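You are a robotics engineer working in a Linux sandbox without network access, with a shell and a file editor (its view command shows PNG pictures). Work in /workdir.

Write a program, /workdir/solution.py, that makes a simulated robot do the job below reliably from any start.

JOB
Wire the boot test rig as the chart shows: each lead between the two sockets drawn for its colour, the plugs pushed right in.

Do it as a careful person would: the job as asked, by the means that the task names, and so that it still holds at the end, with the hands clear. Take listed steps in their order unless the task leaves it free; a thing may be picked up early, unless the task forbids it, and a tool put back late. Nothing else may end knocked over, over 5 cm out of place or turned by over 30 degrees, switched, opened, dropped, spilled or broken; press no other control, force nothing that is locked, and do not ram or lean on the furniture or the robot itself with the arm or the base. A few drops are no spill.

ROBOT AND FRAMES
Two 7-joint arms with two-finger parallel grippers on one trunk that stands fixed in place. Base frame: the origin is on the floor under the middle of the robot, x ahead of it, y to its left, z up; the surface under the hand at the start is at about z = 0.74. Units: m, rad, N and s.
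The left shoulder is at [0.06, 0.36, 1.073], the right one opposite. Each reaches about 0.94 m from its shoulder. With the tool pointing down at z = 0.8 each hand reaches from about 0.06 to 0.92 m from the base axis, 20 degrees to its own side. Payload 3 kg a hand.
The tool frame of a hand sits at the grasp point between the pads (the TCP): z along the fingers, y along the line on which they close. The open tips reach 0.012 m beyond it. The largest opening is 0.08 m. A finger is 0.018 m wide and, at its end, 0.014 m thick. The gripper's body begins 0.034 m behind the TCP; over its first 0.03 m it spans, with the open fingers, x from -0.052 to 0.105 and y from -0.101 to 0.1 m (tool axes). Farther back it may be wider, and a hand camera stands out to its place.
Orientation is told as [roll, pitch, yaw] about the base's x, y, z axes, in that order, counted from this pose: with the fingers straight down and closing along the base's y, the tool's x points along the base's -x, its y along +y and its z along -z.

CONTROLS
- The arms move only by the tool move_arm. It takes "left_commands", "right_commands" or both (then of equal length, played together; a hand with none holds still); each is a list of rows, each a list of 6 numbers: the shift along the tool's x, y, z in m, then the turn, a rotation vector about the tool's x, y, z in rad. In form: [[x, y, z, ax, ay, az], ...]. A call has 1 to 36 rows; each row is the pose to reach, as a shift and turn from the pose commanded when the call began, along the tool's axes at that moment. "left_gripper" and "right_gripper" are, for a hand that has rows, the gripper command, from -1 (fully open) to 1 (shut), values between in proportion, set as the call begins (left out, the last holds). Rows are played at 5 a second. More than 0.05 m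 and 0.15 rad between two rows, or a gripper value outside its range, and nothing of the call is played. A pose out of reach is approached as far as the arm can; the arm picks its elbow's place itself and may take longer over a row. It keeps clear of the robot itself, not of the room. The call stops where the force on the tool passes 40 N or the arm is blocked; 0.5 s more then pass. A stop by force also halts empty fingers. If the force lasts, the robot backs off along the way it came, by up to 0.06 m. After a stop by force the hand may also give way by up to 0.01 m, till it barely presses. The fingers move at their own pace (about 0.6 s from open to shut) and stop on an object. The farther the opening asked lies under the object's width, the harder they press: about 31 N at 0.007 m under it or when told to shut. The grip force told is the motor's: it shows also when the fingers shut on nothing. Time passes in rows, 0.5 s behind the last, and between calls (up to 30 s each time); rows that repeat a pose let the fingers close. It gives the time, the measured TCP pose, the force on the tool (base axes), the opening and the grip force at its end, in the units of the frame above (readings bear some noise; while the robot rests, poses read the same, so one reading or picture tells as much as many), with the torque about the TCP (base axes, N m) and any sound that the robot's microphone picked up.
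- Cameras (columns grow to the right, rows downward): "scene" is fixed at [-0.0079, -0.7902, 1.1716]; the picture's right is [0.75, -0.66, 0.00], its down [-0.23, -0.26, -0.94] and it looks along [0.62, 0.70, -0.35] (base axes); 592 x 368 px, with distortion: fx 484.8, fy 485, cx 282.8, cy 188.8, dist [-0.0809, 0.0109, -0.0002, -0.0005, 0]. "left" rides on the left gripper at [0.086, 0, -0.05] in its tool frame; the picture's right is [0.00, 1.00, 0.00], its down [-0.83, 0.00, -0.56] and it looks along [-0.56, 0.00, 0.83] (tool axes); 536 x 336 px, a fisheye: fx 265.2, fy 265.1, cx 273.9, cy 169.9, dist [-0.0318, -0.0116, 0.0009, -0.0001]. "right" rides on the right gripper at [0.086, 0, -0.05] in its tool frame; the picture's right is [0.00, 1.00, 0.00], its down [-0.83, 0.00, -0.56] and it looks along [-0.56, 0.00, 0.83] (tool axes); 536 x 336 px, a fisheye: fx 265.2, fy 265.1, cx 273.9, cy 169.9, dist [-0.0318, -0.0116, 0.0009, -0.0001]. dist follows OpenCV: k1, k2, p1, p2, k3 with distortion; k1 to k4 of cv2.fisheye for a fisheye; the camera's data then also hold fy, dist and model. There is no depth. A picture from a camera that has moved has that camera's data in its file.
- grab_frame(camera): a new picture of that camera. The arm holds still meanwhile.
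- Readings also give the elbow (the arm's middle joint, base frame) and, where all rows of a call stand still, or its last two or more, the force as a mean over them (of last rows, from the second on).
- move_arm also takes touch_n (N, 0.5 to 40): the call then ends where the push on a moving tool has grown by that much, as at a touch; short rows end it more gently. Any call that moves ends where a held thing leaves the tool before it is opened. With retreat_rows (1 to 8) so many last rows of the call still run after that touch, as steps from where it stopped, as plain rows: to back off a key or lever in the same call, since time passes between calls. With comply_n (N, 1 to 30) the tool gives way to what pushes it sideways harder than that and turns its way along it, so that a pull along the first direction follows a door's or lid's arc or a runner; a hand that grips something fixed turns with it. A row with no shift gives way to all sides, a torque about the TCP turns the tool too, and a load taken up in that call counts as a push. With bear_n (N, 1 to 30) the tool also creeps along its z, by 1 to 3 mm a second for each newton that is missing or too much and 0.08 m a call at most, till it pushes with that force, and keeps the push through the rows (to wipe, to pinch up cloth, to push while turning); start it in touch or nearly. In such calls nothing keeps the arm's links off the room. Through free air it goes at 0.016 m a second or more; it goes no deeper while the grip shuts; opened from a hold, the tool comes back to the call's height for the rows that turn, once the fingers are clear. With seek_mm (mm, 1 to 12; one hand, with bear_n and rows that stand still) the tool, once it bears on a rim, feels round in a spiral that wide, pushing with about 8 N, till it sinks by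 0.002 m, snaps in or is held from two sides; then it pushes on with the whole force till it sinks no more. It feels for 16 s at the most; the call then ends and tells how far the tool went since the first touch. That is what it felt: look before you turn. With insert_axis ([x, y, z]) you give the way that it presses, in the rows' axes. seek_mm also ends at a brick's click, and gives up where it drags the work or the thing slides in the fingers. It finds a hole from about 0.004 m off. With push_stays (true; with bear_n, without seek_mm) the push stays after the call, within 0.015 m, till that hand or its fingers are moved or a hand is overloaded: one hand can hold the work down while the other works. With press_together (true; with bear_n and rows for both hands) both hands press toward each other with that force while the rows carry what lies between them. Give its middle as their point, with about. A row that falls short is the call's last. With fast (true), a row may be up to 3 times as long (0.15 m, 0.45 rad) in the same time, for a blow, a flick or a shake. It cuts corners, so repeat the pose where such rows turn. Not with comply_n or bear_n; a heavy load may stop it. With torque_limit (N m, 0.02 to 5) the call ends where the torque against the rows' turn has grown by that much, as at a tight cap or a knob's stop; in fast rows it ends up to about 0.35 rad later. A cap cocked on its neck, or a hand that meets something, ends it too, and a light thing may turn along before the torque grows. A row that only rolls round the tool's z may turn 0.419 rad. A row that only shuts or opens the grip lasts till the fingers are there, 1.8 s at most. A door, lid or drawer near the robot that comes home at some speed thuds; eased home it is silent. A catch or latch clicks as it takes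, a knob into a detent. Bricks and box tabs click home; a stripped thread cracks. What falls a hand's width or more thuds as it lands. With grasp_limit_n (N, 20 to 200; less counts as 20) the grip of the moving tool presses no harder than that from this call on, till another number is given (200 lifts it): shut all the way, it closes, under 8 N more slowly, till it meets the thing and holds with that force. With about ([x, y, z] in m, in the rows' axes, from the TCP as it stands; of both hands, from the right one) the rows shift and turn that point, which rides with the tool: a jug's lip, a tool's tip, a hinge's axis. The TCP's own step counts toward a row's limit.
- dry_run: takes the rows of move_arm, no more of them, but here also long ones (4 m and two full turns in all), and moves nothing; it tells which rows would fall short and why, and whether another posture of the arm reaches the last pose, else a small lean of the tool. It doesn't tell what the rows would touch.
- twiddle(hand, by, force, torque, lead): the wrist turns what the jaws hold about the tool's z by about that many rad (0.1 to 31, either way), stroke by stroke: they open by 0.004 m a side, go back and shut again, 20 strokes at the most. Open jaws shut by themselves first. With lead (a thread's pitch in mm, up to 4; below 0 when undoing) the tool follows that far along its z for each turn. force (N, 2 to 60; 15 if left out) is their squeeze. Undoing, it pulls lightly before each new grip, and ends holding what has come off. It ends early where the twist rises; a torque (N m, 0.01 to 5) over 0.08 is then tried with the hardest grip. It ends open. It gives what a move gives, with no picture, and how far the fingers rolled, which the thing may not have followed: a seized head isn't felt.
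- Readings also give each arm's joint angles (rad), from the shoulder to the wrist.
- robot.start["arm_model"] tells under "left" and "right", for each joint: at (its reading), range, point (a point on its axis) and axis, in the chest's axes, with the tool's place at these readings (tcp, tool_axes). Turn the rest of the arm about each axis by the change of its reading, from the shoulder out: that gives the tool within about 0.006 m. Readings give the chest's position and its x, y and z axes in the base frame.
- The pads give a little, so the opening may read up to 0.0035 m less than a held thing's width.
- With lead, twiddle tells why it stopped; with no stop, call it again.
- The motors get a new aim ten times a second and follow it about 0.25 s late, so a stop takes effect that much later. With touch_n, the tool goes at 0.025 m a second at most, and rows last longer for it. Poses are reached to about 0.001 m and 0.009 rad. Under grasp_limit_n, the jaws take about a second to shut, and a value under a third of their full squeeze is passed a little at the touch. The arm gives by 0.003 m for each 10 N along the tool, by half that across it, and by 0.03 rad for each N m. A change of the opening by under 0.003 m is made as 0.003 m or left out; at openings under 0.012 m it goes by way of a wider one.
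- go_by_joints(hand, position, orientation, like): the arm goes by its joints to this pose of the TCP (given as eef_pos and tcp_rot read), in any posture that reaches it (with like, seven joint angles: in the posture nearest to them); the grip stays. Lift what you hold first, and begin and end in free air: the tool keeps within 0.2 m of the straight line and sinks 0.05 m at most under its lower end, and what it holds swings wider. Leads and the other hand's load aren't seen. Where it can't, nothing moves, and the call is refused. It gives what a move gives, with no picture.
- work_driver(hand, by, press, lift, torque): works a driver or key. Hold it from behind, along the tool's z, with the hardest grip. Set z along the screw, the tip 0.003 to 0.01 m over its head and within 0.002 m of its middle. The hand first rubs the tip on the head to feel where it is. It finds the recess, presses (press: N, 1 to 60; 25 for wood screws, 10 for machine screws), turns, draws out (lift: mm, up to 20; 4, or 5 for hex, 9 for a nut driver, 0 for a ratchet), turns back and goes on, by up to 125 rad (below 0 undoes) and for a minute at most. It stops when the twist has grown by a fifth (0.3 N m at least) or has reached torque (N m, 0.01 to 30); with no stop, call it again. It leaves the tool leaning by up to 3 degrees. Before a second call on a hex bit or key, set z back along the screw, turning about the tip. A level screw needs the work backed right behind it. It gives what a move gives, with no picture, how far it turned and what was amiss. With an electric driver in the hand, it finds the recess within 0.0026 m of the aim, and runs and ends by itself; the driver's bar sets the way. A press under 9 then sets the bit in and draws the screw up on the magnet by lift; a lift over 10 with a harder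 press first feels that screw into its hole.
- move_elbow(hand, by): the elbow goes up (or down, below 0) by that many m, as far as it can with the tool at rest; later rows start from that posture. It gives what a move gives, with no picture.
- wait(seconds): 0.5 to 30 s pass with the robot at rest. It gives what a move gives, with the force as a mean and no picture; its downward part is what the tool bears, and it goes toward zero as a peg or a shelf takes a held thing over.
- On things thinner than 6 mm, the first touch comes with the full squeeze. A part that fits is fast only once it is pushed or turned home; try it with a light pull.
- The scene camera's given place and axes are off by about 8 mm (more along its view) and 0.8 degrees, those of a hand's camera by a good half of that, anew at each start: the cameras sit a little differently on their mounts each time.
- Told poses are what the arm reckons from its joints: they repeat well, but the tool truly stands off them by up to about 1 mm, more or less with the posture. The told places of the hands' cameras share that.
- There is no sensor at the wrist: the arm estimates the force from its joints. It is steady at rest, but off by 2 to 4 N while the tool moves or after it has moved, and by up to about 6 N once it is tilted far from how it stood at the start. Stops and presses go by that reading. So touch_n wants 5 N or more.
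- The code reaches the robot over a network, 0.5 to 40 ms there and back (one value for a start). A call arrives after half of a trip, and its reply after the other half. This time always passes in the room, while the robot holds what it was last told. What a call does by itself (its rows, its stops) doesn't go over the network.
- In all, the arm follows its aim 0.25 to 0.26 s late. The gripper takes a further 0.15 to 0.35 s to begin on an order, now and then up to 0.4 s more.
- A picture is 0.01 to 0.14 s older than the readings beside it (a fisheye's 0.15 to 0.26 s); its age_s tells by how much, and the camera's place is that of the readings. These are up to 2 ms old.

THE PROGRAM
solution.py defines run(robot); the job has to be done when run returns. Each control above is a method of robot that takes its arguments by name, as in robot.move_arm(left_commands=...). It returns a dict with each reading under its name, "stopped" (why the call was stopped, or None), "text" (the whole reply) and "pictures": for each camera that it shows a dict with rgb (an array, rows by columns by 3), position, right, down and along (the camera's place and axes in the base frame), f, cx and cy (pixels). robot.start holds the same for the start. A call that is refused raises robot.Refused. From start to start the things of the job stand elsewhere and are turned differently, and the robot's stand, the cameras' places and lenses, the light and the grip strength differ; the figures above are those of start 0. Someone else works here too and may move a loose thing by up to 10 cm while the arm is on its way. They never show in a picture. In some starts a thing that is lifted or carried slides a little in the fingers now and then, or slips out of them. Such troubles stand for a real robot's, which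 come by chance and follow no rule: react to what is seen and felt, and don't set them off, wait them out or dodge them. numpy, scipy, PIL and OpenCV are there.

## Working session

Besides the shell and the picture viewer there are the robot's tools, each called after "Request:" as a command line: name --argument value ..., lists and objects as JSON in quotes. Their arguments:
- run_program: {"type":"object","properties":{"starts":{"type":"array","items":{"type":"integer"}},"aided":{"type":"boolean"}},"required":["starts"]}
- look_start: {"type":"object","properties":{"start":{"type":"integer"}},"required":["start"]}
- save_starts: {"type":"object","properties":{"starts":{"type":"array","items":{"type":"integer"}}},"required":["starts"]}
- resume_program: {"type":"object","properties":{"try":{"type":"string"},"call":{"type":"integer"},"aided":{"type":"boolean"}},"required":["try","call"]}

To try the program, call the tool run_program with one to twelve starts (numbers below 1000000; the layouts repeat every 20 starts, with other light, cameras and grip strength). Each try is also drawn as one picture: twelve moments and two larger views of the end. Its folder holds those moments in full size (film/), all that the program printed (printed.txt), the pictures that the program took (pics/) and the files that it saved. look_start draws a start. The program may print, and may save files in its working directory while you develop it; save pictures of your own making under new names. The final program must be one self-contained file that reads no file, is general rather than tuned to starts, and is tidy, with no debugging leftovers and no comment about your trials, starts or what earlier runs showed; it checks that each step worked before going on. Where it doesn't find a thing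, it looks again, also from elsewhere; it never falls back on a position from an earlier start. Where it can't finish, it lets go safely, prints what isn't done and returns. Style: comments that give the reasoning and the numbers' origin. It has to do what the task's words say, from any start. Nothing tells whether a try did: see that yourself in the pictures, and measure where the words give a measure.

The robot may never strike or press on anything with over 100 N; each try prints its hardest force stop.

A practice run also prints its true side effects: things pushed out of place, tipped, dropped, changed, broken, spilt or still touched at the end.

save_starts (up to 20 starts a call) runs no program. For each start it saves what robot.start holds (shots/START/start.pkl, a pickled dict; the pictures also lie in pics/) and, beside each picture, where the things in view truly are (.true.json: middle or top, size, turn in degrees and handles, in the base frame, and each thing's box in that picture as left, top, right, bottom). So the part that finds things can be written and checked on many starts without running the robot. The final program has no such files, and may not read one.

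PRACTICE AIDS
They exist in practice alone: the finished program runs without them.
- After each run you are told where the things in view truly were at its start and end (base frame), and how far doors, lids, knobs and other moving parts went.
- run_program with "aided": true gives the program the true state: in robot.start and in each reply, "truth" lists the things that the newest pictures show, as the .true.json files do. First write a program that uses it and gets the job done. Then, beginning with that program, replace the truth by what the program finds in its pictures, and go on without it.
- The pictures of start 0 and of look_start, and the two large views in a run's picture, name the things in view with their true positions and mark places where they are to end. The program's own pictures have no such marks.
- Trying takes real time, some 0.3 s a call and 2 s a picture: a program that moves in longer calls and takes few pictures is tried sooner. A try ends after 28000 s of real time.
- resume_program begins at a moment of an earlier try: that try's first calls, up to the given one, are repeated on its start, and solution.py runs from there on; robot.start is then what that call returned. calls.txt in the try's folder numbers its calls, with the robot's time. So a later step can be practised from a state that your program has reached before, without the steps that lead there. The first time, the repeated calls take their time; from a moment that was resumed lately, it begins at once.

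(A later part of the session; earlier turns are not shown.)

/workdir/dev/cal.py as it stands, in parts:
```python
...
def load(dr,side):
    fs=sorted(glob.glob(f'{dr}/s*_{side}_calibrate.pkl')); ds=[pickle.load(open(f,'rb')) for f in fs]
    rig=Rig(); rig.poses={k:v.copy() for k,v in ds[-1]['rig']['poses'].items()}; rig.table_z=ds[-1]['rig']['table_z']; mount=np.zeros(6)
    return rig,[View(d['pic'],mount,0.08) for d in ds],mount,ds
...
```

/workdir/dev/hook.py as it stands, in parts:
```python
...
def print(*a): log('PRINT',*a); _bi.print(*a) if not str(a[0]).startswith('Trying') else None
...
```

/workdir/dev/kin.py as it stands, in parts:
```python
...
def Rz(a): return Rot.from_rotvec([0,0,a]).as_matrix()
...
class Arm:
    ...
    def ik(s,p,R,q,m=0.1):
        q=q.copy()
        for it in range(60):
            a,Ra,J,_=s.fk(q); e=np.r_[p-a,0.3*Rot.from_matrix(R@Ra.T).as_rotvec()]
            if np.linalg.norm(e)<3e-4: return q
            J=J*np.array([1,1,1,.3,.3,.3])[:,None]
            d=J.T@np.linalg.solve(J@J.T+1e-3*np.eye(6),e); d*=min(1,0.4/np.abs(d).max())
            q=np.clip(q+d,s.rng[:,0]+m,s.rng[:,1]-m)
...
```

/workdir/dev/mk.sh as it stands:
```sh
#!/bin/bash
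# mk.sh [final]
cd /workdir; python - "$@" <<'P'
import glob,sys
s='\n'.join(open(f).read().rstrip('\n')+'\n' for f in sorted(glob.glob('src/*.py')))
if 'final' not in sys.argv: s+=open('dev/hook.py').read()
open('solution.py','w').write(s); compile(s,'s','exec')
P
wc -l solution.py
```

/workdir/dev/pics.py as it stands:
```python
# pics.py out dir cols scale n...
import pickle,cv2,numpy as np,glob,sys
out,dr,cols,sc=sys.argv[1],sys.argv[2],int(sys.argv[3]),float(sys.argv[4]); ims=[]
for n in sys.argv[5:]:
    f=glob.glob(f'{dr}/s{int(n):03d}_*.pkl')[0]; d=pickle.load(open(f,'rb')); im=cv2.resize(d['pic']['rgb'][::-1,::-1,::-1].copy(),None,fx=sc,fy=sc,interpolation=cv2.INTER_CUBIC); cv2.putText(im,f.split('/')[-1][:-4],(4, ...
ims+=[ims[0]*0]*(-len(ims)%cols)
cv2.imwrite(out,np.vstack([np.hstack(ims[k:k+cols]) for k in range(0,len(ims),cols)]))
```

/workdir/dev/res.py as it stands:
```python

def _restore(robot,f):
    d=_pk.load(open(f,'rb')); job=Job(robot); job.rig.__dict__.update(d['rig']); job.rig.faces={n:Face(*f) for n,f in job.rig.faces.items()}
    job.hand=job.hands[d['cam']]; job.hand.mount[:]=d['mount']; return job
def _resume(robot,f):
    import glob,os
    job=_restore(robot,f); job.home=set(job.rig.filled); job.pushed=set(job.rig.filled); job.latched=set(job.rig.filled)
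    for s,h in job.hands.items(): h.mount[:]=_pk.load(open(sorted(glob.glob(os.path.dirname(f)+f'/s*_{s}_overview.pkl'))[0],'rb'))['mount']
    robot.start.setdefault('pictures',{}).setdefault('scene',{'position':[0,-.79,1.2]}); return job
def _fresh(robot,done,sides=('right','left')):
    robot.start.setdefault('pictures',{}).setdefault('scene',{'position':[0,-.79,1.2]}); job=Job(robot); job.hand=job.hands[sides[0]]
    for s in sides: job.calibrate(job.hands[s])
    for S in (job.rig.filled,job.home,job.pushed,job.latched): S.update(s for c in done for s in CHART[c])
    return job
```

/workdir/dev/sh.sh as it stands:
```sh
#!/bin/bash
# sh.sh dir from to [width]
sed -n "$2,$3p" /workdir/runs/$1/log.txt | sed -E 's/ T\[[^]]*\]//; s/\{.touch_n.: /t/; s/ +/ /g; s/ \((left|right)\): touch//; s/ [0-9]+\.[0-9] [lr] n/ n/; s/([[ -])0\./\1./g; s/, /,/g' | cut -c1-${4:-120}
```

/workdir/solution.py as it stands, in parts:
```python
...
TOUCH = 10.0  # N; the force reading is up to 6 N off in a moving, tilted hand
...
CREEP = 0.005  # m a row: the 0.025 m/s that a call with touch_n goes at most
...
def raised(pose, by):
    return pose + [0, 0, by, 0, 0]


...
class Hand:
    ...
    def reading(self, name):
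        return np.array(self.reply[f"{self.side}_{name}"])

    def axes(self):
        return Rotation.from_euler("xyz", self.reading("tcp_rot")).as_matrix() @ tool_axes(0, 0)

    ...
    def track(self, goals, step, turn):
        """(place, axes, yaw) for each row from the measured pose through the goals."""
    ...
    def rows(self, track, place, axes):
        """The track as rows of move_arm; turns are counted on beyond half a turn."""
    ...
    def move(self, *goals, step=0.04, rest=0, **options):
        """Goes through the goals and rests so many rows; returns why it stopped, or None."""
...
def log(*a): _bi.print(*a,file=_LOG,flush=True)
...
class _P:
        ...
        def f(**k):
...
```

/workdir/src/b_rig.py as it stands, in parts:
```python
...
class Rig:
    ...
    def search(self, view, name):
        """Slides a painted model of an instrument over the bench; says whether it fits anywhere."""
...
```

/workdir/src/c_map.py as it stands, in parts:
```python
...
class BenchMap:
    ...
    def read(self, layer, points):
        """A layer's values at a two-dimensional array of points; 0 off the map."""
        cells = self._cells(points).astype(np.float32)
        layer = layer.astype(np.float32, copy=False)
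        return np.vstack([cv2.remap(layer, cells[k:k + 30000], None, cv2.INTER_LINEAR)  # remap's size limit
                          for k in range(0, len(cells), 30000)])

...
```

```bash
cd /workdir && dev/sh.sh 046_start8013 778 900 130 | grep -v -E "follow|CLOSE|OVERV|ADVANCE|  no |gripper.: -1.0. p" | head -70; cat dev/gp.py | head -20
```

```text
 #488 n2 p[.4913,-.2637,.9337] r[-.0,.31,-.1] F[.8,-2.2,1.5] w0.0802 
 #489 PIC s097_left_close_view
 dry left hand would fall short: row 6 (row 6: the arm is stretched; short by .035 m and .0 rad; no clear posture reaches the last
 #491 n1 p[.4913,-.2637,.9338] r[-.0,.31,-.1] F[.7,-2.3,1.5] w0.0802 
 #492 n23 p[.3808,.5999,1.0324] r[.0,.0,-.0] F[-2.7,-1.1,-.3] w0.0802 
PLUG_IN <yellow [.442,-.318] -11 s0.97 n50> ((dock +)) right (dock +)
TOUCH_DOWN [.436,-.317,.755,-.199,.436] .0210
 #494 n11 {'right_gripper': .48} p[.4357,-.3161,.874] r[-.0,-.44,-.2] F[-.4,-1.0,-.8] w0.0205 
 #495 n22 t10.0} p[.4377,-.3159,.775] r[-.01,-.42,-.2] F[-1.5,-.8,-.4] w0.0205 
 #496 n22 t6.0} p[.4387,-.3159,.7684] r[-.01,-.41,-.2] F[-.9,-.1,-.7] w0.0205 
PRINT Trying again: a finger came down on something thicker than a cable
 #497 n4 {'right_gripper': .38} p[.4387,-.3159,.7684] r[-.01,-.41,-.2] F[-.8,-.1,-.4] w0.0247 
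 #498 n22 t8.0} p[.4385,-.3156,.8754] r[-.0,-.42,-.2] F[-1.7,-1.2,.1] w0.0247 
WITHDRAW
 #501 PIC s098_right_overview
 #502 n0 {'hand': 'right'} p[.5109,-.1411,1.026] r[-.0,.18,-.1] F[-1.6,-.1,-.3] w0.0802 
 #504 PIC s099_right_close_view
 no plug_in <yellow [.443,-.318] -11 s0.96 n50> clear .119 room .041
 no tow <yellow [.443,-.318] -11 s0.96 n50> underpass_pinches clear .119 room .041
TOW <yellow [.443,-.318] -11 s0.96 n50> ((dock +)) body_pinches right 
TOUCH_DOWN [.443,-.318,.752,-.193,.0] .0210 .0045
 #506 n6 {'right_gripper': .48} p[.4429,-.3183,.8756] r[-.0,.0,-.19] F[-.6,-.3,-.3] w0.0213 
 #507 n22 t10.0} p[.4427,-.3183,.766] r[.0,.0,-.19] F[.1,-.6,-.7] w0.0213 
 #508 n8 t6.0} p[.4426,-.3183,.7564] r[.0,.0,-.19] F[.6,-.3,-.8] w0.0213 
 #509 n4 {'right_gripper': 1.0} p[.4425,-.3182,.7565] r[-.0,-.01,-.19] F[.8,.1,-.5] w0.0106 
LAY_DOWN [.484,-.354,.752,-.078,.0]
 #510 n36 t8.0} p[.4849,-.3549,.8747] r[.0,.0,-.08] F[-2.5,-.4,-1.5] w0.0106 
 #511 n21 t8.0} p[.4846,-.3546,.7693] r[.0,-.0,-.08] F[.6,-.2,-2.2] w0.0106 
 #512 n9 t6.0} p[.4842,-.3544,.7564] r[.0,-.0,-.08] F[.2,-.7,-.8] w0.0106 
 #514 n24 t8.0} p[.4843,-.355,.8747] r[.0,.0,-.07] F[.0,.5,-.7] w0.0794 
WITHDRAW
 #517 PIC s100_right_overview
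 #519 PIC s101_right_close_view
PLUG_IN <yellow [.482,-.356] -0 s0.97 n50> ((dock +)) right (dock +)
TOUCH_DOWN [.476,-.356,.755,-.006,.436] .0210
 #521 n9 {'right_gripper': .48} p[.4769,-.3569,.875] r[.0,-.43,-.0] F[-2.0,-1.1,-1.3] w0.0209 
 #522 n22 t10.0} p[.4772,-.3563,.7714] r[.0,-.44,-.0] F[-.4,-.6,.4] w0.0209 
 #523 n19 t6.0} p[.4773,-.3563,.7715] r[-.0,-.44,-.0] F[-.4,-.4,.4] w0.0209 
PRINT Trying again: a finger came down on something thicker than a cable
 #524 n4 {'right_gripper': .38} p[.4773,-.3562,.7715] r[-.0,-.44,-.01] F[-.6,-.6,-.1] w0.0247 
 #525 n21 t8.0} p[.4772,-.3559,.8744] r[.0,-.44,-.01] F[-1.0,-2.1,-1.0] w0.0247 
WITHDRAW
 #528 PIC s102_right_overview
 #529 n0 {'hand': 'right'} p[.5101,-.1394,1.0264] r[.0,.18,-.1] F[.3,-.3,-1.2] w0.0802 
 #531 PIC s103_right_close_view
 no plug_in <yellow [.483,-.356] 1 s0.97 n50> clear .082 room .035
 no tow <yellow [.483,-.356] 1 s0.97 n50> underpass_pinches clear .082 room .035
TOW <yellow [.483,-.356] 1 s0.97 n50> ((dock +)) body_pinches right 
TOUCH_DOWN [.483,-.356,.752,.012,.0] .0210 .0045
 #533 n6 {'right_gripper': .48} p[.4823,-.356,.8749] r[.0,.0,.01] F[.2,-.8,-.1] w0.0209 
 #534 n22 t10.0} p[.4822,-.3562,.7667] r[.0,.0,.02] F[-.5,.7,-.8] w0.0209 
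 #535 n9 t6.0} p[.4827,-.3563,.7565] r[.0,.0,.01] F[.1,-.3,-1.5] w0.0209 
 #536 n4 {'right_gripper': 1.0} p[.4828,-.3563,.7565] r[.0,.0,.01] F[.0,-.2,-1.6] w0.0106 
LAY_DOWN [.436,-.22,.752,-.08,.0]
 #537 n36 t8.0} p[.4632,-.2993,.8747] r[-.01,.0,-.02] F[.4,-.6,-1.9] w0.0106 
 #538 n17 t8.0} p[.4349,-.2192,.8739] r[-.0,-.0,-.08] F[.6,-.8,-1.4] w0.0106 
 #539 n21 t8.0} p[.4359,-.2203,.77] r[-.0,-.0,-.08] F[-.5,-.9,-1.3] w0.0106 
 #540 n10 t6.0} p[.4351,-.2198,.7563] r[.0,.0,-.08] F[-1.1,-1.2,-1.4] w0.0106 
 #542 n24 t8.0} p[.4348,-.2193,.8744] r[.0,.0,-.08] F[-.3,.0,-.8] w0.0802 
WITHDRAW
 #545 PIC s104_right_overview
 #546 n0 {'hand': 'right'} p[.511,-.1406,1.026] r[-.0,.17,-.11] F[-.1,-.7,-1.7] w0.0802 
 #548 PIC s105_right_close_view
 #550 PIC s106_right_close_view
 #552 PIC s107_right_close_view
 #554 PIC s108_right_close_view
 #556 PIC s109_right_close_view
 #558 PIC s110_right_close_view
 #560 PIC s111_right_overview
 #561 n0 {'hand': 'right'} p[.5113,-.1403,1.0259] r[.0,.17,-.1] F[-1.0,.1,-1.8] w0.0802 
# gp.py dir socket-name label colour n... : rectified strips of plug_gap
exec(open('/workdir/dev/lib.py').read())
dr,name,label,colour=sys.argv[1:5]; ims=[]
for n in sys.argv[5:]:
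    f=glob.glob(f'{dr}/s{int(n):03d}_*.pkl')[0]; d=pickle.load(open(f,'rb')); rig=Rig(); rig.__dict__.update(d['rig']); rig.faces={n:Face(*f) for n,f in rig.faces.items()}
    v=View(d['pic'],d['mount'],0.08); rig.follow(v,name); g=plug_gap(v,rig,(name,label),colour)
    out,side=np.meshgrid(np.arange(-0.005,0.055,0.00025),np.arange(-0.015,0.0151,0.00025),indexing='ij')
    im=np.clip(v.colours(rig.point(name,CASES[name].marks[label].right+side,SOCKET_HEIGHT,out))*1.3,0,255).astype(np.uint8)[...,::-1].copy()
    for o in (0,SHAPES[colour].length): im[int((o+0.005)/0.00025),::4]=(0,255,0)
    cv2.putText(im,f'{n} {None if g is None else round(g*1000,1)}',(2,12),0,0.4,(0,0,255),1); ims.append(im)
cv2.imwrite('/tmp/a.png',np.hstack(ims))
```

```bash
cd /workdir && ls runs/046_start8013 | grep -v pkl; cat dev/raw.py | head -20; sed -n '494,497p' runs/046_start8013/calls.txt | cut -c1-300; python - <<'P'
import pickle,glob,numpy as np
for n in range(96,106):
    d=pickle.load(open(glob.glob(f'runs/046_start8013/s{n:03d}_*.pkl')[0],'rb')); print(n,d['cam'],d['last']['right_joint angles'],d['last']['right_elbow'])
s=pickle.load(open(glob.glob('shots/*/start.pkl')[0],'rb')); print([j['range'] for j in s['arm_model']['right']['joints']] if 'joints' in s['arm_model']['right'] else s['arm_model']['right'])
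P
head -30 dev/kin.py
```

```text
calls.txt
film
film.png
log.txt
pics
printed.txt
solution.py
# raw.py out dir cols scale from to [all] : the program's own pictures (overviews only unless all)
import sys,glob,json,cv2,numpy as np,os
out,d,n,sc,a,b=sys.argv[1],sys.argv[2],int(sys.argv[3]),float(sys.argv[4]),int(sys.argv[5]),int(sys.argv[6]); ims=[]
for f in sorted(glob.glob(d+'/pics/*.json')):
    k=int(os.path.basename(f).split('_')[0]); j=json.load(open(f))
    if a<=k<=b and 'position' in j and (len(sys.argv)>7 or 1.07<j['position'][2]<1.11):
        im=cv2.imread(f[:-4]+'png')[::-1,::-1]; im=im if len(sys.argv)>7 else im[50:290,70:450]
        im=cv2.resize(im,None,fx=sc,fy=sc,interpolation=cv2.INTER_AREA if sc<1 else cv2.INTER_CUBIC); cv2.putText(im,os.path.basename(f)[:-5],(4,16),0,0.5,(0,255,0),1); ims.append(im)
print(len(ims)); ims+=[ims[0]*0]*(-len(ims)%n); cv2.imwrite(out,np.vstack([np.hstack(ims[k:k+n]) for k in range(0,len(ims),n)]))
494 1138.1 s move_arm
495 1143.0 s move_arm
496 1145.1 s move_arm
497 1146.7 s move_arm
96 left [-0.904, -0.414, 0.257, 2.599, 0.126, 0.948, -0.738] [0.0429, -0.3051, 1.3939]
97 left [-0.904, -0.414, 0.257, 2.599, 0.126, 0.948, -0.738] [0.0429, -0.3051, 1.3939]
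98 right [-1.204, -0.464, 1.511, 2.138, 0.55, 1.269, 0.134] [0.0879, -0.2028, 1.3579]
99 right [0.115, 0.134, -0.049, 2.37, 0.082, 1.012, 0.106] [0.1839, -0.3498, 1.3749]
100 right [0.276, -0.003, 0.148, 2.169, 0.096, 1.127, 0.482] [0.1339, -0.326, 1.3889]
101 right [0.042, 0.23, -0.058, 2.229, 0.054, 1.063, 0.056] [0.2118, -0.358, 1.362]
102 right [-0.304, -0.003, 0.731, 2.164, 0.099, 1.14, 0.471] [0.1342, -0.326, 1.3892]
103 right [-0.475, 0.26, 0.469, 2.224, -0.093, 1.068, 0.168] [0.2118, -0.3962, 1.3599]
104 right [-0.328, -0.007, 0.752, 2.169, 0.101, 1.129, 0.483] [0.1331, -0.325, 1.3889]
105 right [-0.176, 0.695, 0.585, 1.628, -0.202, 1.271, 0.553] [0.319, -0.36, 1.2721]
{'at': [0.09599, 0.02286, 0.04433, 2.05163, -0.0014, 1.06727, 0.14067], 'range': [[-2.86234, 2.86234], [-1.72788, 1.72788], [-2.86234, 2.86234], [0.10472, 3.03687], [-2.86234, 2.86234], [-0.57596, 3.12414], [-3.64774, 2.07694]], 'point': [[0.06, -0.36, 0.0], [0.06, -0.36, 0.0], [0.0672, -0.3593, 0.3159], [0.1489, -0.3478, 0.314], [0.5213, -0.295, 0.201], [0.5213, -0.295, 0.201], [0.6084, -0.2827, 0.0939]], 'axis': [[0.0, 0.0, 1.0], [-0.0958, 0.9954, 0.0], [0.0228, 0.0022, 0.9997], [-0.1399, 0.9902, 0.001], [0.8671, 0.123, -0.4826], [-0.1406, 0.9901, -0.0003], [-0.0001, -0.0003, -1.0]], 'slides': [False, False, False, False, False, False, False], 'tcp': [0.6084, -0.2827, -0.0061], 'tool_axes': [[-1.0, -0.0005, 0.0001], [-0.0005, 1.0, -0.0003], [-0.0001, -0.0003, -1.0]]}
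import numpy as np,pickle,json
from scipy.spatial.transform import Rotation as Rot
R0=np.diag([-1.,1,-1])
def Rz(a): return Rot.from_rotvec([0,0,a]).as_matrix()
def Ry(a): return Rot.from_rotvec([0,a,0]).as_matrix()
def rod(a,t):
    K=np.array([[0,-a[2],a[1]],[a[2],0,-a[0]],[-a[1],a[0],0]]); return np.eye(3)+np.sin(t)*K+(1-np.cos(t))*K@K
class Arm:
    def __init__(s,st,h):
        m=st['arm_model'][h]; s.c=np.array(st['chest position']); s.at=np.array(m['at']); s.rng=np.array(m['range']); s.pt=np.array(m['point']); s.ax=np.array(m['axis']); s.ax/=np.linalg.norm(s.ax,axis=1)[:,None]
        s.tcp=np.array(m['tcp']); s.R=np.array(m['tool_axes']).T
    def fk(s,q):
        R=np.eye(3); t=np.zeros(3); P=[];A=[]
        for i in range(7):
            P.append(R@s.pt[i]+t); A.append(R@s.ax[i])
            r=rod(s.ax[i],q[i]-s.at[i]); t=t+R@(s.pt[i]-r@s.pt[i]); R=R@r
        p=R@s.tcp+t; A=np.array(A);P=np.array(P)
        return p+s.c,R@s.R,np.vstack([np.cross(A,p-P).T,A.T]),P+s.c
    def ik(s,p,R,q,m=0.1):
        q=q.copy()
        for it in range(60):
            a,Ra,J,_=s.fk(q); e=np.r_[p-a,0.3*Rot.from_matrix(R@Ra.T).as_rotvec()]
            if np.linalg.norm(e)<3e-4: return q
            J=J*np.array([1,1,1,.3,.3,.3])[:,None]
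            d=J.T@np.linalg.solve(J@J.T+1e-3*np.eye(6),e); d*=min(1,0.4/np.abs(d).max())
            q=np.clip(q+d,s.rng[:,0]+m,s.rng[:,1]-m)
def things(i):
    T={}
    for c in ['scene','left','right']:
        for t in json.load(open(f'shots/{i}/pics/000_{c}.true.json'))['things']: T[(t['name'],tuple(t['centre']))]=t
```

```bash
cd /workdir && grep -B3 "PRINT.*out of reach" runs/046_*/log.txt | cut -c1-190; dev/mk.sh >/dev/null; cat dev/res.py >> solution.py; cat >> solution.py <<'P'
def _run(robot):
    job=_resume(robot,'/workdir/runs/046_start8013/s101_right_close_view.pkl'); h=job.hand
    log(h.reading('joint angles'))
    p=np.array([.476,-.356,.755,-.006,.436])
    h.move(raised(p,0.014),step=CREEP,touch_n=TOUCH); log(h.reply['text'])
    h.move(raised(p,0.002),step=0.0012,touch_n=6); log(h.reply['text'][:400],h.reading('joint angles'))
    h.move(raised(p,0.002),step=0.0012); log(h.reply['text'][:400],h.reading('joint angles'))
    h.move(raised(p,0.002),step=0.01); log(h.reply['text'][:400],h.reading('joint angles'))
P
```

```text
runs/046_start8017/log.txt-TOUCH_DOWN [0.34, -0.145, 0.755, 1.268, 0.436] 0.0250
runs/046_start8017/log.txt-  #216 464.7 r n15 {'right_gripper': 0.38} p[0.3389, -0.1439, 0.8746] r[-0.0, -0.44, 1.27] F[0.3, -0.6, 0.9] T[-0.08, -0.01, 0.01] w0.0248  
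runs/046_start8017/log.txt-  #217 465.7 r n22 {'touch_n': 10.0} p[0.3398, -0.1445, 0.8702] r[-0.0, -0.44, 1.27] F[-0.2, 0.0, 0.3] T[-0.13, -0.1, -0.05] w0.0248  
runs/046_start8017/log.txt:PRINT Trying again: the right hand stopped: out of reach
--
runs/046_start8017/log.txt-TOUCH_DOWN [0.38, -0.154, 0.755, 0.698, 0.436] 0.0250
runs/046_start8017/log.txt-  #285 619.0 r n12 {'right_gripper': 0.38} p[0.3795, -0.1535, 0.8749] r[0.0, -0.44, 0.7] F[0.9, 0.4, -0.9] T[-0.13, 0.01, -0.05] w0.025  
runs/046_start8017/log.txt-  #286 623.1 r n22 {'touch_n': 10.0} p[0.3803, -0.1535, 0.7929] r[-0.0, -0.43, 0.7] F[-0.1, -0.2, 0.3] T[-0.18, -0.12, -0.03] w0.025  
runs/046_start8017/log.txt:PRINT Trying again: the right hand stopped: out of reach
```

Request:
resume_program --try "046_start8013" --call 521

```text
start 8013: the program ran to its end; ended at 1225 s after 4 calls; force stops 0; side effects: none; picture: runs/047_start8013/film.png
truly, at the start (base frame, m): black lead middle [0.658, 0.106, 0.743]; black test plug middle [0.543, -0.022, 0.746], turned -34.0 degrees; black test plug middle [0.583, -0.049, 0.746], turned -34.0 degrees; red lead middle [0.545, -0.293, 0.743]; red test plug middle [0.516, -0.166, 0.746], turned 2.0 degrees; red test plug middle [0.564, -0.164, 0.746], turned 2.0 degrees; yellow lead middle [0.526, 0.038, 0.743]; yellow test plug middle [0.449, -0.067, 0.746], turned -26.0 degrees; yellow test plug middle [0.492, -0.087, 0.746], turned -26.0 degrees; white lead middle [0.435, -0.431, 0.742]; white data plug middle [0.44, -0.263, 0.744], turned -10.0 degrees; white data plug middle [0.487, -0.271, 0.744], turned -10.0 degrees; bench supply middle [0.778, 0.005, 0.787], turned -95.0 degrees; boot dock middle [0.679, -0.321, 0.774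], turned -100.0 degrees; ammeter middle [0.74, -0.166, 0.782], turned -96.0 degrees; wiring chart middle [0.962, -0.147, 0.917], turned -94.0 degrees
truly, at the end (base frame, m): black lead middle [0.537, -0.122, 0.751]; black test plug middle [0.69, 0.033, 0.774], turned 85.0 degrees; black test plug middle [0.608, -0.315, 0.774], turned 85.0 degrees; red lead middle [0.553, -0.056, 0.757]; red test plug middle [0.683, -0.043, 0.774], turned -96.0 degrees; red test plug middle [0.669, -0.116, 0.774], turned -98.0 degrees; yellow lead middle [0.495, -0.248, 0.752]; yellow test plug middle [0.665, -0.158, 0.774], turned 82.0 degrees; yellow test plug middle [0.486, -0.355, 0.747], turned 91.0 degrees; white lead middle [0.531, -0.127, 0.752]; white data plug middle [0.69, 0.07, 0.774], turned -94.0 degrees; white data plug middle [0.598, -0.359, 0.774], turned -96.0 degrees; boot dock middle [0.698, -0.325, 0.774], turned -95.0 degrees; ammeter middle [0.755, -0.17, 0.782], turned -98.0 degrees
```

```bash
cd /workdir && grep -v -E "^(left_|chest|right_(torque|gripper|wrist|tcp))" runs/047_start8013/log.txt | cut -c1-420
```

```text
[ 0.08   0.033 -0.075  2.908 -0.012 -0.232  0.021]
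  #1 1220.3 r n22 {'touch_n': 10.0} p[0.4769, -0.3558, 0.7713] r[0.0, -0.44, -0.0] F[-0.6, -0.8, 0.3] T[0.06, -0.3, 0.08] w0.0209  
time: 1220.3
right_eef_pos: [0.4769, -0.3558, 0.7713]
right_joint angles: [0.113, 0.492, -0.11, 2.791, -0.072, -0.578, 0.098]
right_elbow: [0.2811, -0.3438, 1.3131]
right joints allow a turn about the tool's z of: [0.0, 0.0]
  #2 1221.1 r n12 {'touch_n': 6} p[0.4769, -0.3558, 0.7714] r[-0.0, -0.44, -0.0] F[-0.6, -0.7, 0.3] T[0.05, -0.31, 0.08] w0.0209  
time: 1221.1
right_eef_pos: [0.4769, -0.3558, 0.7714]
  #3 1223.8 r n13  p[0.4775, -0.3556, 0.7621] r[-0.0, -0.43, -0.01] F[-0.8, -1.2, 0.0] T[0.07, -0.17, 0.08] w0.0209  
time: 1223.8
right_eef_pos: [0.4775, -0.3556, 0.7621]
  #4 1224.6 r n1  p[0.4774, -0.3557, 0.7613] r[-0.0, -0.43, -0.01] F[-0.8, -1.6, 0.3] T[0.08, -0.17, 0.15] w0.0209  
time: 1224.6
right_eef_pos: [0.4774, -0.3557, 0.7613]
r [-2.000e-03  5.240e-01  2.600e-02  2.773e+00  4.400e-02 -5.810e-01
 -1.700e-02]
END sim 1224.6 calls 4 cpu 0
```

```bash
cd /workdir && f=$(awk '/PIC/{p=$3} $1=="#216"{print p}' runs/046_start8017/log.txt); dev/mk.sh >/dev/null; cat dev/res.py >> solution.py; cat >> solution.py <<P
def _run(robot):
    job=_resume(robot,'/workdir/runs/046_start8017/$f.pkl'); h=job.hand
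    J=lambda: log(np.round(h.reading('joint angles'),2).tolist(),h.reading('elbow'))
    J()
    p=np.array([0.34, -0.145, 0.755, 1.268, 0.436])
    for st,q in ((0.3,p),(0.01,p),(0.3,p+[0,0,0,0,.05]),(0.3,p+[0,0,0,0,.1]),(0.3,p+[0,0,0,0,.15])):
        log(robot.r.dry_run(**h.rows(h.track([q],st,0.9),h.reading('eef_pos'),h.axes()))['text'][:260])
    h.move(raised(p,0.014),step=CREEP,touch_n=TOUCH); J()
    h.move(raised(p,0.014),step=CREEP,touch_n=TOUCH); J()
    h.move(raised(p,0.06),step=CREEP); J()
    h.move(raised(p,0.014),step=CREEP,touch_n=TOUCH); J()
    h.move(raised(p,0.014),step=CREEP); J()
P
python dev/pics.py /tmp/a.png runs/046_start8013 2 1.2 102 104
```

```text
(no output)
```

Request:
resume_program --try "046_start8017" --call 216

```text
start 8017: the program ran to its end; ended at 469 s after 10 calls; force stops 0; side effects: none; picture: runs/048_start8017/film.png
truly, at the start (base frame, m): black lead middle [0.424, 0.101, 0.745]; black test plug middle [0.458, -0.065, 0.746], turned 20.0 degrees; black test plug middle [0.503, -0.048, 0.746], turned 20.0 degrees; red lead middle [0.517, -0.258, 0.743]; red test plug middle [0.509, -0.132, 0.746], turned 0.0 degrees; red test plug middle [0.556, -0.132, 0.746], turned 0.0 degrees; yellow lead middle [0.433, 0.156, 0.743]; yellow test plug middle [0.382, 0.037, 0.746], turned -12.0 degrees; yellow test plug middle [0.429, 0.026, 0.746], turned -12.0 degrees; white lead middle [0.316, -0.306, 0.739]; white data plug middle [0.342, -0.14, 0.744], turned -17.0 degrees; white data plug middle [0.387, -0.155, 0.744], turned -17.0 degrees; bench supply middle [0.655, 0.088, 0.787], turned -87.0 degrees; boot dock middle [0.642, -0.255, 0.774], turned -94.0 degrees; ammeter middle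 [0.676, -0.091, 0.782], turned -90.0 degrees; wiring chart middle [0.875, -0.125, 0.917], turned -88.0 degrees
truly, at the end (base frame, m): black lead middle [0.439, -0.082, 0.761]; black test plug middle [0.558, -0.247, 0.774], turned 85.0 degrees; black test plug middle [0.567, 0.098, 0.774], turned -85.0 degrees; red lead middle [0.455, -0.011, 0.761]; red test plug middle [0.573, 0.023, 0.774], turned -85.0 degrees; red test plug middle [0.589, -0.048, 0.774], turned -90.0 degrees; yellow lead middle [0.434, 0.156, 0.743]; yellow test plug middle [0.383, 0.039, 0.746], turned -12.0 degrees; yellow test plug middle [0.432, 0.024, 0.746], turned -10.0 degrees; white lead middle [0.316, -0.306, 0.739]; white data plug middle [0.342, -0.14, 0.744], turned -17.0 degrees; white data plug middle [0.388, -0.155, 0.744], turned -17.0 degrees; boot dock middle [0.65, -0.256, 0.774], turned -94.0 degrees; ammeter middle [0.68, -0.091, 0.782], turned -91.0 degrees; bench supply middle [0.659, 0.087, 0.787], turned -85.0 degrees; scrap tray middle [0.606, 0.843, 0.752], turned -88.0 degrees
```

```bash
cd /workdir && cut -c1-260 runs/048_start8017/log.txt
```

```text
[1.71, -0.31, -1.42, 3.03, -0.56, -0.1, -0.44] [ 0.1531 -0.434   1.3773]
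right hand would fall short: row 1 (row 1: the arm would meet the robot's body; short by 0.115 m and 0.0 rad; another posture of the arm reaches the last pose)
right hand would fall short: row 1, 2, 3, 4, 5, 6, 7, 8, 9, 10, 11, 12 (row 1: the arm would meet the robot's body; short by 0.005 m and 0.0 rad; another posture of the arm reaches the last pose)
right hand would fall short: row 1 (row 1: the arm would meet the robot's body; short by 0.116 m and 0.052 rad; another posture of the arm reaches the last pose)
right hand would fall short: row 1 (row 1: the arm would meet the robot's body; short by 0.116 m and 0.105 rad; another posture of the arm reaches the last pose)
right hand would fall short: row 1 (row 1: the arm would meet the robot's body; short by 0.117 m and 0.157 rad; another posture of the arm reaches the last pose)
  #1 465.8 r n22 {'touch_n': 10.0} p[0.3393, -0.1444, 0.8705] r[-0.0, -0.44, 1.27] F[0.2, 0.1, 0.3] T[-0.13, -0.11, -0.05] w0.0248  
[1.77, -0.3, -1.48, 3.03, -0.55, -0.12, -0.46] [ 0.1579 -0.4281  1.3768]
  #2 466.5 r n21 {'touch_n': 10.0} p[0.3393, -0.1444, 0.8705] r[-0.0, -0.44, 1.27] F[0.3, 0.2, 0.3] T[-0.14, -0.1, -0.06] w0.0248  
[1.77, -0.3, -1.48, 3.03, -0.55, -0.12, -0.46] [ 0.1579 -0.4281  1.3768]
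  #3 467.2 r n12  p[0.3393, -0.1444, 0.8705] r[-0.0, -0.44, 1.27] F[0.3, 0.3, 0.2] T[-0.14, -0.11, -0.05] w0.0248  
[1.77, -0.3, -1.48, 3.03, -0.55, -0.12, -0.46] [ 0.1579 -0.4281  1.3768]
  #4 468.0 r n21 {'touch_n': 10.0} p[0.3393, -0.1444, 0.8705] r[-0.0, -0.44, 1.27] F[0.3, 0.3, 0.3] T[-0.15, -0.09, -0.03] w0.0248  
[1.77, -0.3, -1.48, 3.03, -0.55, -0.12, -0.46] [ 0.1579 -0.4281  1.3768]
  #5 468.7 r n21  p[0.3393, -0.1444, 0.8705] r[-0.0, -0.44, 1.27] F[0.2, 0.2, 0.3] T[-0.14, -0.1, -0.04] w0.0248  
[1.77, -0.3, -1.48, 3.03, -0.55, -0.12, -0.46] [ 0.1579 -0.4281  1.3768]
END sim 468.7 calls 5 cpu 0
```

View /tmp/a.png

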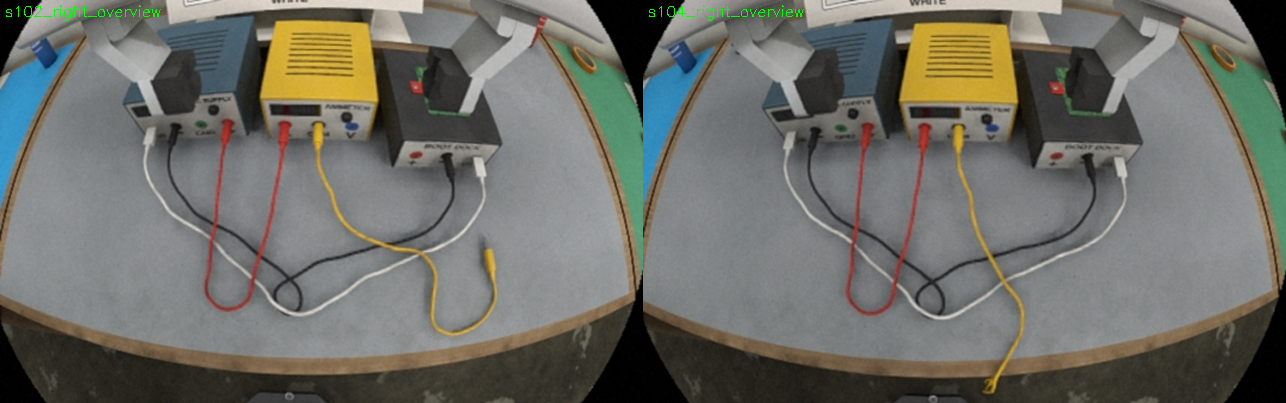

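```bash
cd /workdir && for n in $(grep -n "blind" runs/046_start8013/log.txt | grep :TOW | cut -d: -f1 | head -3); do dev/sh.sh 046_start8013 $((n+1)) $((n+12)) 130 | grep -v -E "n2[0-9] t10|gripper.: .[0-9]"; done; python dev/pics.py /tmp/a.png runs/046_start8013 2 1.2 $(grep -B3 "^TOW.*blind" runs/046_start8013/log.txt | grep PIC | sed -E 's/.* s0*([0-9]+)_.*/\1/' | head -4)
```

```text
TOUCH_DOWN [.417,-.195,.755,5.786,.436] .0130 -.0060
 #567 n17 t6.0} p[.4174,-.195,.755] r[.0,-.44,-.49] F[-.5,-1.6,-.3] w0.0129 STOP 14
 #568 n4 {'right_gripper': 1.0} p[.4174,-.1949,.755] r[.0,-.44,-.5] F[-.5,-1.6,-.3] w0.0023 
LAY_DOWN [.562,-.05,.755,7.071,.436]
 #569 n36 t8.0} p[.4182,-.1947,.8678] r[.0,-.44,-.5] F[3.4,.3,-2.7] w0.0027 STOP 25
WAY_DOWN .7547
 #570 n1 t8.0} p[.4178,-.1946,.8679] r[.0,-.44,-.5] F[3.7,.6,-2.7] w0.0027 
 #571 n20 t8.0} p[.4168,-.1951,.7726] r[.0,-.44,-.5] F[-.9,-.5,-.6] w0.0023 
 #572 n10 t6.0} p[.4185,-.1946,.7591] r[-.01,-.44,-.5] F[-1.0,-.9,-.3] w0.0023 
TOUCH_DOWN [.414,-.199,.755,5.886,.436] .0130 -.0060
 #618 n17 t6.0} p[.4148,-.1991,.755] r[.0,-.43,-.4] F[-1.0,.1,.7] w0.0133 STOP 16
 #619 n4 {'left_gripper': 1.0} p[.4148,-.1991,.7549] r[.0,-.43,-.4] F[-1.1,.2,.8] w0.0027 
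LAY_DOWN [.551,-.02,.755,7.2,.436]
 #620 n36 t8.0} p[.4188,-.1974,.8655] r[.0,-.43,-.39] F[2.5,-.1,.0] w0.0027 STOP 25
WAY_DOWN .7547
 #621 n1 t8.0} p[.4185,-.1973,.8652] r[.0,-.43,-.39] F[2.4,.1,.0] w0.0027 
 #622 n19 t8.0} p[.4174,-.1975,.774] r[-.01,-.43,-.39] F[-.9,-2.4,.0] w0.0027 
 #623 n11 t6.0} p[.4193,-.1973,.7573] r[-.0,-.44,-.39] F[-2.6,-1.5,-.2] w0.0027 
TOUCH_DOWN [.444,-.209,.755,-3.12,.436] .0130 -.0060
 #652 n17 t6.0} p[.4441,-.21,.7549] r[-.0,-.43,-3.12] F[-1.4,-.2,.7] w0.0129 STOP 16
 #653 n4 {'left_gripper': 1.0} p[.4448,-.2093,.7549] r[-.0,-.43,-3.12] F[-.9,-.7,.7] w0.0027 
LAY_DOWN [.55,-.057,.755,4.103,.436]
 #654 n36 t8.0} p[.449,-.2073,.8554] r[-.0,-.43,-3.12] F[.0,.4,.7] w0.0027 STOP 23
WAY_DOWN .7547
 #655 n1 t8.0} p[.4488,-.2073,.8552] r[-.0,-.43,-3.12] F[.3,.6,.7] w0.0027 
 #656 n17 t8.0} p[.448,-.208,.7725] r[-.0,-.44,-3.12] F[-2.1,-1.0,.9] w0.0027 
 #657 n10 t6.0} p[.4485,-.2075,.7586] r[-.0,-.44,-3.12] F[-2.2,-1.8,1.5] w0.0027 
```

View /tmp/a.png

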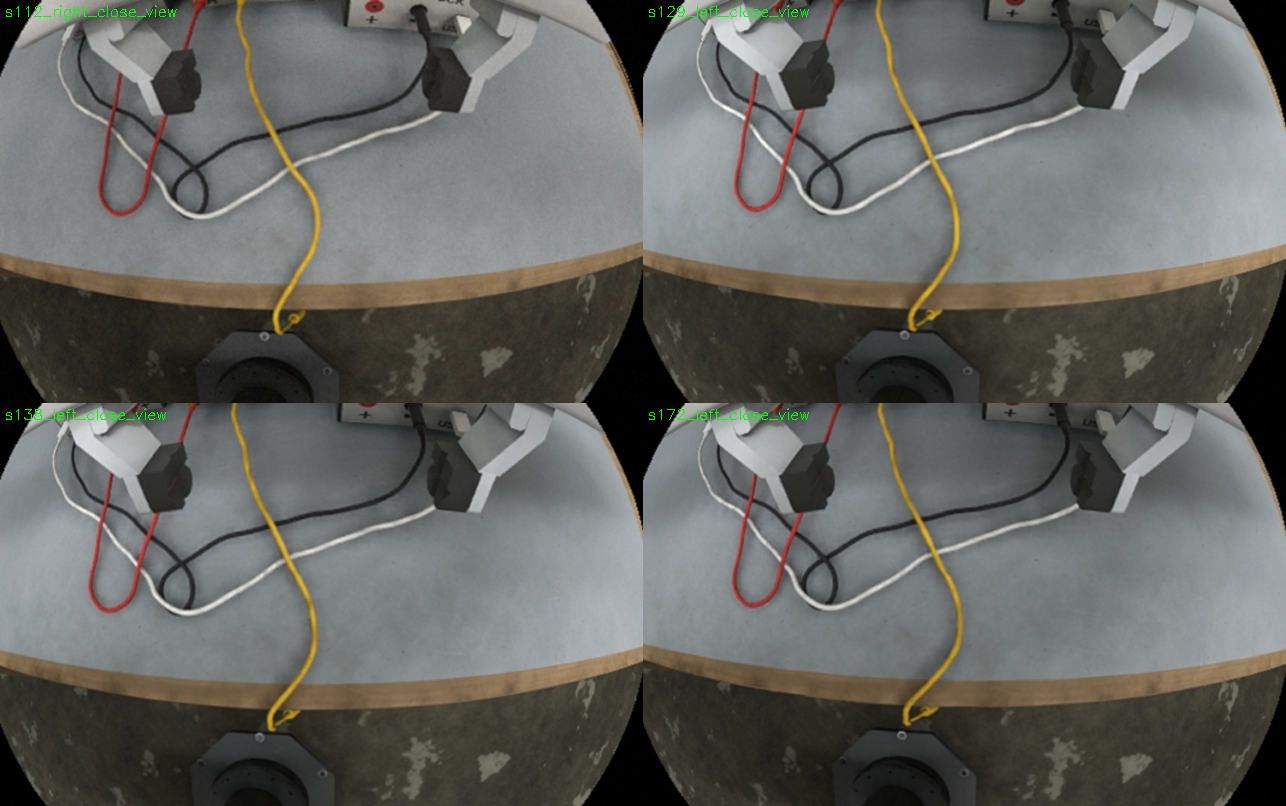

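```bash
cd /workdir && python - <<'P'
exec(open('dev/kin.py').read().split('def things')[0])
import glob
s=pickle.load(open(glob.glob('shots/*/start.pkl')[0],'rb')); A=Arm(s,'right'); A.rng[5,0]=-2; A.rng[2]=[-0.1001,0.1001]
def tool(yaw,lean):
    c,sn=np.cos(lean),np.sin(lean); return Rz(yaw)@np.array([[-c,0,sn],[0,1,0],[-sn,0,-c]])
print('r    ',*[f'{a:6d}' for a in (0,15,30,45,60,75,90)])
for r in (0.32,0.36,0.40,0.42,0.44,0.46,0.48,0.5):
    row=[]
    for a in (0,15,30,45,60,75,90):
        q=A.ik(np.array([0.06+r,-0.36,0.752]),tool(np.radians(a),0.436),np.array([0,0.5,0,2.6,0,-0.2,0.]))
        row.append('  None' if q is None else f'{q[5]:6.2f}')
    print(r,' ',*row)
P
sed -n 1,75p src/c_map.py
```

```text
r          0     15     30     45     60     75     90
0.32     None   None   None  -0.62  -0.48  -0.43  -0.49
0.36    -0.77  -0.74  -0.66  -0.54  -0.44  -0.46   None
0.4    -0.66  -0.64  -0.57  -0.47  -0.43   None   None
0.42    -0.61  -0.59  -0.52  -0.44  -0.44   None   None
0.44    -0.56  -0.54  -0.48  -0.42  -0.46   None   0.52
0.46    -0.52  -0.50  -0.44  -0.40  -0.47   None   0.53
0.48    -0.47  -0.45  -0.40  -0.39   None   None   0.55
0.5    -0.43  -0.41  -0.37  -0.40   None   None   0.57

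# ----------------------------------------------------------------------------
# The leads on the bench.
# ----------------------------------------------------------------------------

# middle: of the body, on the bench; yaw: where the pin points; cable: points along it, from the body on.
Plug = namedtuple("Plug", "colour middle yaw score cable")
TRACE_STEP = 0.005


def outline_weights(shape):
    """Points (ahead, left) round a plug's middle, weighted for its colour (+) or against it (-)."""
    front, side = shape.length / 2, shape.width / 2
    # The USB shell may shine as white as its body; a pin is too thin to matter.
    beyond = shape.pin + 0.001 if shape is USB else 0.0008
    patches = (((-front + 0.0008, front - 0.0008), (0.001, side - 0.0008), 0.75),
               ((-front - SLEEVE, -front - 0.001), (0.0008, 0.0016), 0.15),
               ((-front - SLEEVE - 0.008, -front - SLEEVE), (0.0005, 0.0005), 0.10),
               ((-front, front), (side + 0.001, side + 0.003), -0.35),
               ((-front - 0.007, -front - 0.0008), (0.0046, side + 0.001), -0.30),
               ((front + beyond, front + beyond + 0.006), (0.001, side), -0.35))
    points, weights = [], []
    for ahead, left, weight in patches:
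        half = lattice(ahead, left, step=0.002)
        points += [half, half * [1, -1]]
        weights += [weight / (2 * len(half))] * (2 * len(half))
    return np.vstack(points), np.array(weights, np.float32)


def placed(points, poses):
    """Points (ahead, left) set down at each pose (x, y, yaw): poses by points by 2."""
    poses = np.atleast_2d(poses)[:, None]
    c, s = np.cos(poses[..., 2]), np.sin(poses[..., 2])
    return np.stack([poses[..., 0] + c * points[:, 0] - s * points[:, 1],
                     poses[..., 1] + s * points[:, 0] + c * points[:, 1]], -1)


def without_specks(mask):
    """A mask rid of grain and dirt."""
    _, labels, stats, _ = cv2.connectedComponentsWithStats(mask.astype(np.uint8))
    return ((labels > 0) & (stats[labels, cv2.CC_STAT_AREA] > 20)).astype(np.uint8)


def distinct(plugs):
    """The likely ones of these plugs that don't overlap a better one, the surest first."""
    kept = []
    for plug in sorted(plugs, key=lambda plug: -plug.score):
        offsets = [abs((plug.middle - other.middle) @ turned(other.yaw)) for other in kept]
        if plug.score > 0.62 and all(ahead > 0.026 or left > 0.010 for ahead, left, _ in offsets):
            kept.append(plug)
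    return kept


class BenchMap:
    """A picture laid flat on the bench, 1 mm a cell, and how surely each cell shows each lead."""

    CELL = 0.001

    def __init__(self, view, rig, middle, half_x, half_y):
        self.rig, self.camera = rig, view.place()
        self.corner = middle[:2] - [half_x, half_y]
        xs, ys = (np.arange(0, 2 * half, self.CELL) + start for half, start in zip((half_x, half_y), self.corner))
        self.level = TABLE_Z + 0.005  # the plugs' axes are 4 and 6 mm high
        grid = np.stack(np.meshgrid(xs, ys, [self.level], indexing="ij"), -1)[:, :, 0]
        self.seen = view.sees(grid) & ~self._hidden(grid.shape[:2])
        rgb = cv2.GaussianBlur(view.colours(grid), (0, 0), 0.6) + 1.0

        # The strip before the panels is surely bench: its grey takes out the colour cast.
        front, yaw = rig.front()
        out = (front - grid) @ heading(yaw)
        strip = self.seen & (out > 0.02) & (out < 0.25)
        if strip.sum() < 1000:
            raise Setback("too little of the bench is in view")
        rgb /= np.median(rgb[strip], axis=0)
        red, green, blue = np.moveaxis(rgb, 2, 0)
```

```bash
cd /workdir && python - <<'P'
import re,glob,numpy as np
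R=[]
for f in sorted(glob.glob('runs/0[34]*/log.txt')):
    L=open(f).read().split('\n')
    for i,l in enumerate(L):
        if l.startswith('TOUCH_DOWN'):
            p=np.array(eval(l[11:l.index(']')+1]))
            if p[4]<0.4: continue
            ms=[m for m in L[i+1:i+5] if 'touch_n' in m]
            if not ms: continue
            m=ms[-1]; side=1 if m.split()[2]=='l' else -1
            q=np.array(eval(re.search(r' p(\[.*?\])',m)[1])); r=eval(re.search(r' r(\[.*?\])',m)[1])
            w=p[:2]-0.15*np.array([np.cos(p[3]),np.sin(p[3])])-[0.06,0.36*side]
            rel=np.degrees((p[3]-np.arctan2(p[1]-.36*side,p[0]-.06)+np.pi)%(2*np.pi)-np.pi)
            R.append((np.linalg.norm(w),rel,(q[2]-p[2])*1000,r[1],'STOP' in m))
R=sorted(set(R)); print(len(R))
print('; '.join(f'{a:.3f} {rel:.0f}d {b:.0f}{"" if s else "!"}' for a,rel,b,c,s in R if a<0.325))
P
```

```text
722
0.233 7d 38!; 0.233 39d 0; 0.240 -18d 13!; 0.241 -32d 100!; 0.245 35d 0; 0.246 35d 115!; 0.250 41d -0; 0.250 41d -0; 0.250 41d -0; 0.259 -45d -0; 0.262 -26d 0; 0.263 -28d -0; 0.264 -9d 0; 0.265 -46d 0; 0.265 -36d 0; 0.266 30d -0; 0.266 -1d 16!; 0.267 29d -0; 0.268 -27d 0; 0.272 -37d 0; 0.285 42d 0; 0.291 23d -0; 0.291 -11d -0; 0.292 -19d 0; 0.292 -41d 0; 0.293 46d -0; 0.293 -41d 0; 0.296 -28d -0; 0.296 -43d -0; 0.298 -47d -0; 0.306 -25d 0; 0.307 -52d -0; 0.308 -52d 0; 0.308 30d -0; 0.310 28d -0; 0.314 37d 0; 0.314 26d 0; 0.315 -14d -0; 0.316 38d -0; 0.316 -10d -0; 0.319 -31d -0; 0.320 -1d 0; 0.320 -26d -0; 0.320 66d -0; 0.320 -36d -0; 0.320 66d 0; 0.321 -9d 0; 0.321 -48d 0; 0.321 -10d -0; 0.321 -48d -0; 0.321 67d 0; 0.321 66d -1; 0.322 -48d -1; 0.322 -26d -1; 0.322 -30d -0; 0.323 -49d -0; 0.323 -44d -0; 0.325 -34d 0
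```

```bash
cd /workdir && sed -n 75,135p src/c_map.py
```

```text
        red, green, blue = np.moveaxis(rgb, 2, 0)
        light = rgb.mean(2)
        tint = (rgb.max(2) - rgb.min(2)) / (light + 0.15)
        grey = self.seen & (tint < 0.2) & (light > 0.55)
        self.bench = self._bench(grey) & self.seen

        # Shadows and vignetting: compare each cell with the bare bench round it.
        bare = grey & self.bench
        for blur in (25, 10):
            weight = bare.astype(np.float32)
            around = ((cv2.GaussianBlur(light * weight, (0, 0), blur) + 1e-3)
                      / (cv2.GaussianBlur(weight, (0, 0), blur) + 1e-3))
            bare = grey & self.bench & (abs(light / around - 1) < 0.17)
        contrast = light / around

        # The limits lie midway between each lead and its nearest rival: the wooden
        # rim (18 mm wide) for red and yellow, shadows for black, the bench for white.
        self.open_top = self.seen & (out > -0.005) & (cv2.dilate(self.bench.astype(np.uint8), disc(15)) > 0)
        redness, yellowness = (red - green) / (red + green), (green - blue) / (green + blue)
        yellowness += 0.1 * (cv2.erode(self.bench.astype(np.uint8), disc(3)) > 0)  # no wood there
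        paints = {
            "red": ramp(redness, 0.24, 0.42),
            "yellow": ramp(yellowness, 0.29, 0.50) * ramp(redness, 0.34, 0.24) * ramp(red / around, 0.6, 0.9),
            "black": ramp(contrast, 0.68, 0.47) * ramp(tint, 0.35, 0.22),
            "white": ramp(contrast, 1.10, 1.26) * ramp(tint, 0.40, 0.25),
        }
        self.paint = {colour: paint * self.seen for colour, paint in paints.items()}
        # A thin cable blurs into the bench, but on the bench any tint gives it away.
        self.tinted = (cv2.erode(self.bench.astype(np.uint8), disc(3)) > 0) & (tint > 0.33)
        self.dark = (green / around < 0.72).astype(np.uint8)  # in green, red and black have 0.4, yellow has 1.0
        self.gleam = np.minimum(contrast, rgb.min(2) / around + 0.1).astype(np.float32) * self.seen

    def _cells(self, points):
        return ((points[..., :2] - self.corner) / self.CELL)[..., ::-1]

    def _flat(self, points):
        """Where points over the bench show on the map."""
        drop = np.maximum(self.camera[2] - points[..., 2:], 0.01)
        return self.camera + (points - self.camera) * (self.camera[2] - self.level) / drop

    def _hidden(self, shape):
        """Where the instruments and their plugs cover the bench, with 3 mm to spare."""
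        mask = np.zeros(shape, np.uint8)
        for name, right0, right1, out0, out1, height in self.rig.blocks():
            low = SOCKET_HEIGHT - 0.007 if out1 > 0 else 0.0
            corners = self.rig.point(name, *np.meshgrid([right0, right1], [low, height], [out0, out1])).reshape(-1, 3)
            cv2.fillConvexPoly(mask, cv2.convexHull(np.rint(self._cells(self._flat(corners))).astype(np.int32)), 1)
        return cv2.dilate(mask, disc(3)) > 0

    @staticmethod
    def _bench(grey):
        """The convex hull of the largest grey area, once the cables across it are bridged."""
        solid = cv2.morphologyEx(grey.astype(np.uint8), cv2.MORPH_OPEN, disc(4))
        solid = cv2.morphologyEx(solid, cv2.MORPH_CLOSE, disc(7))
        outlines, _ = cv2.findContours(solid, cv2.RETR_EXTERNAL, cv2.CHAIN_APPROX_SIMPLE)
        if not outlines:
            raise Setback("the bench is not in view")
        return cv2.fillConvexPoly(np.zeros_like(solid), cv2.convexHull(max(outlines, key=cv2.contourArea)), 1) > 0

    def read(self, layer, points):
        """A layer's values at a two-dimensional array of points; 0 off the map."""
```

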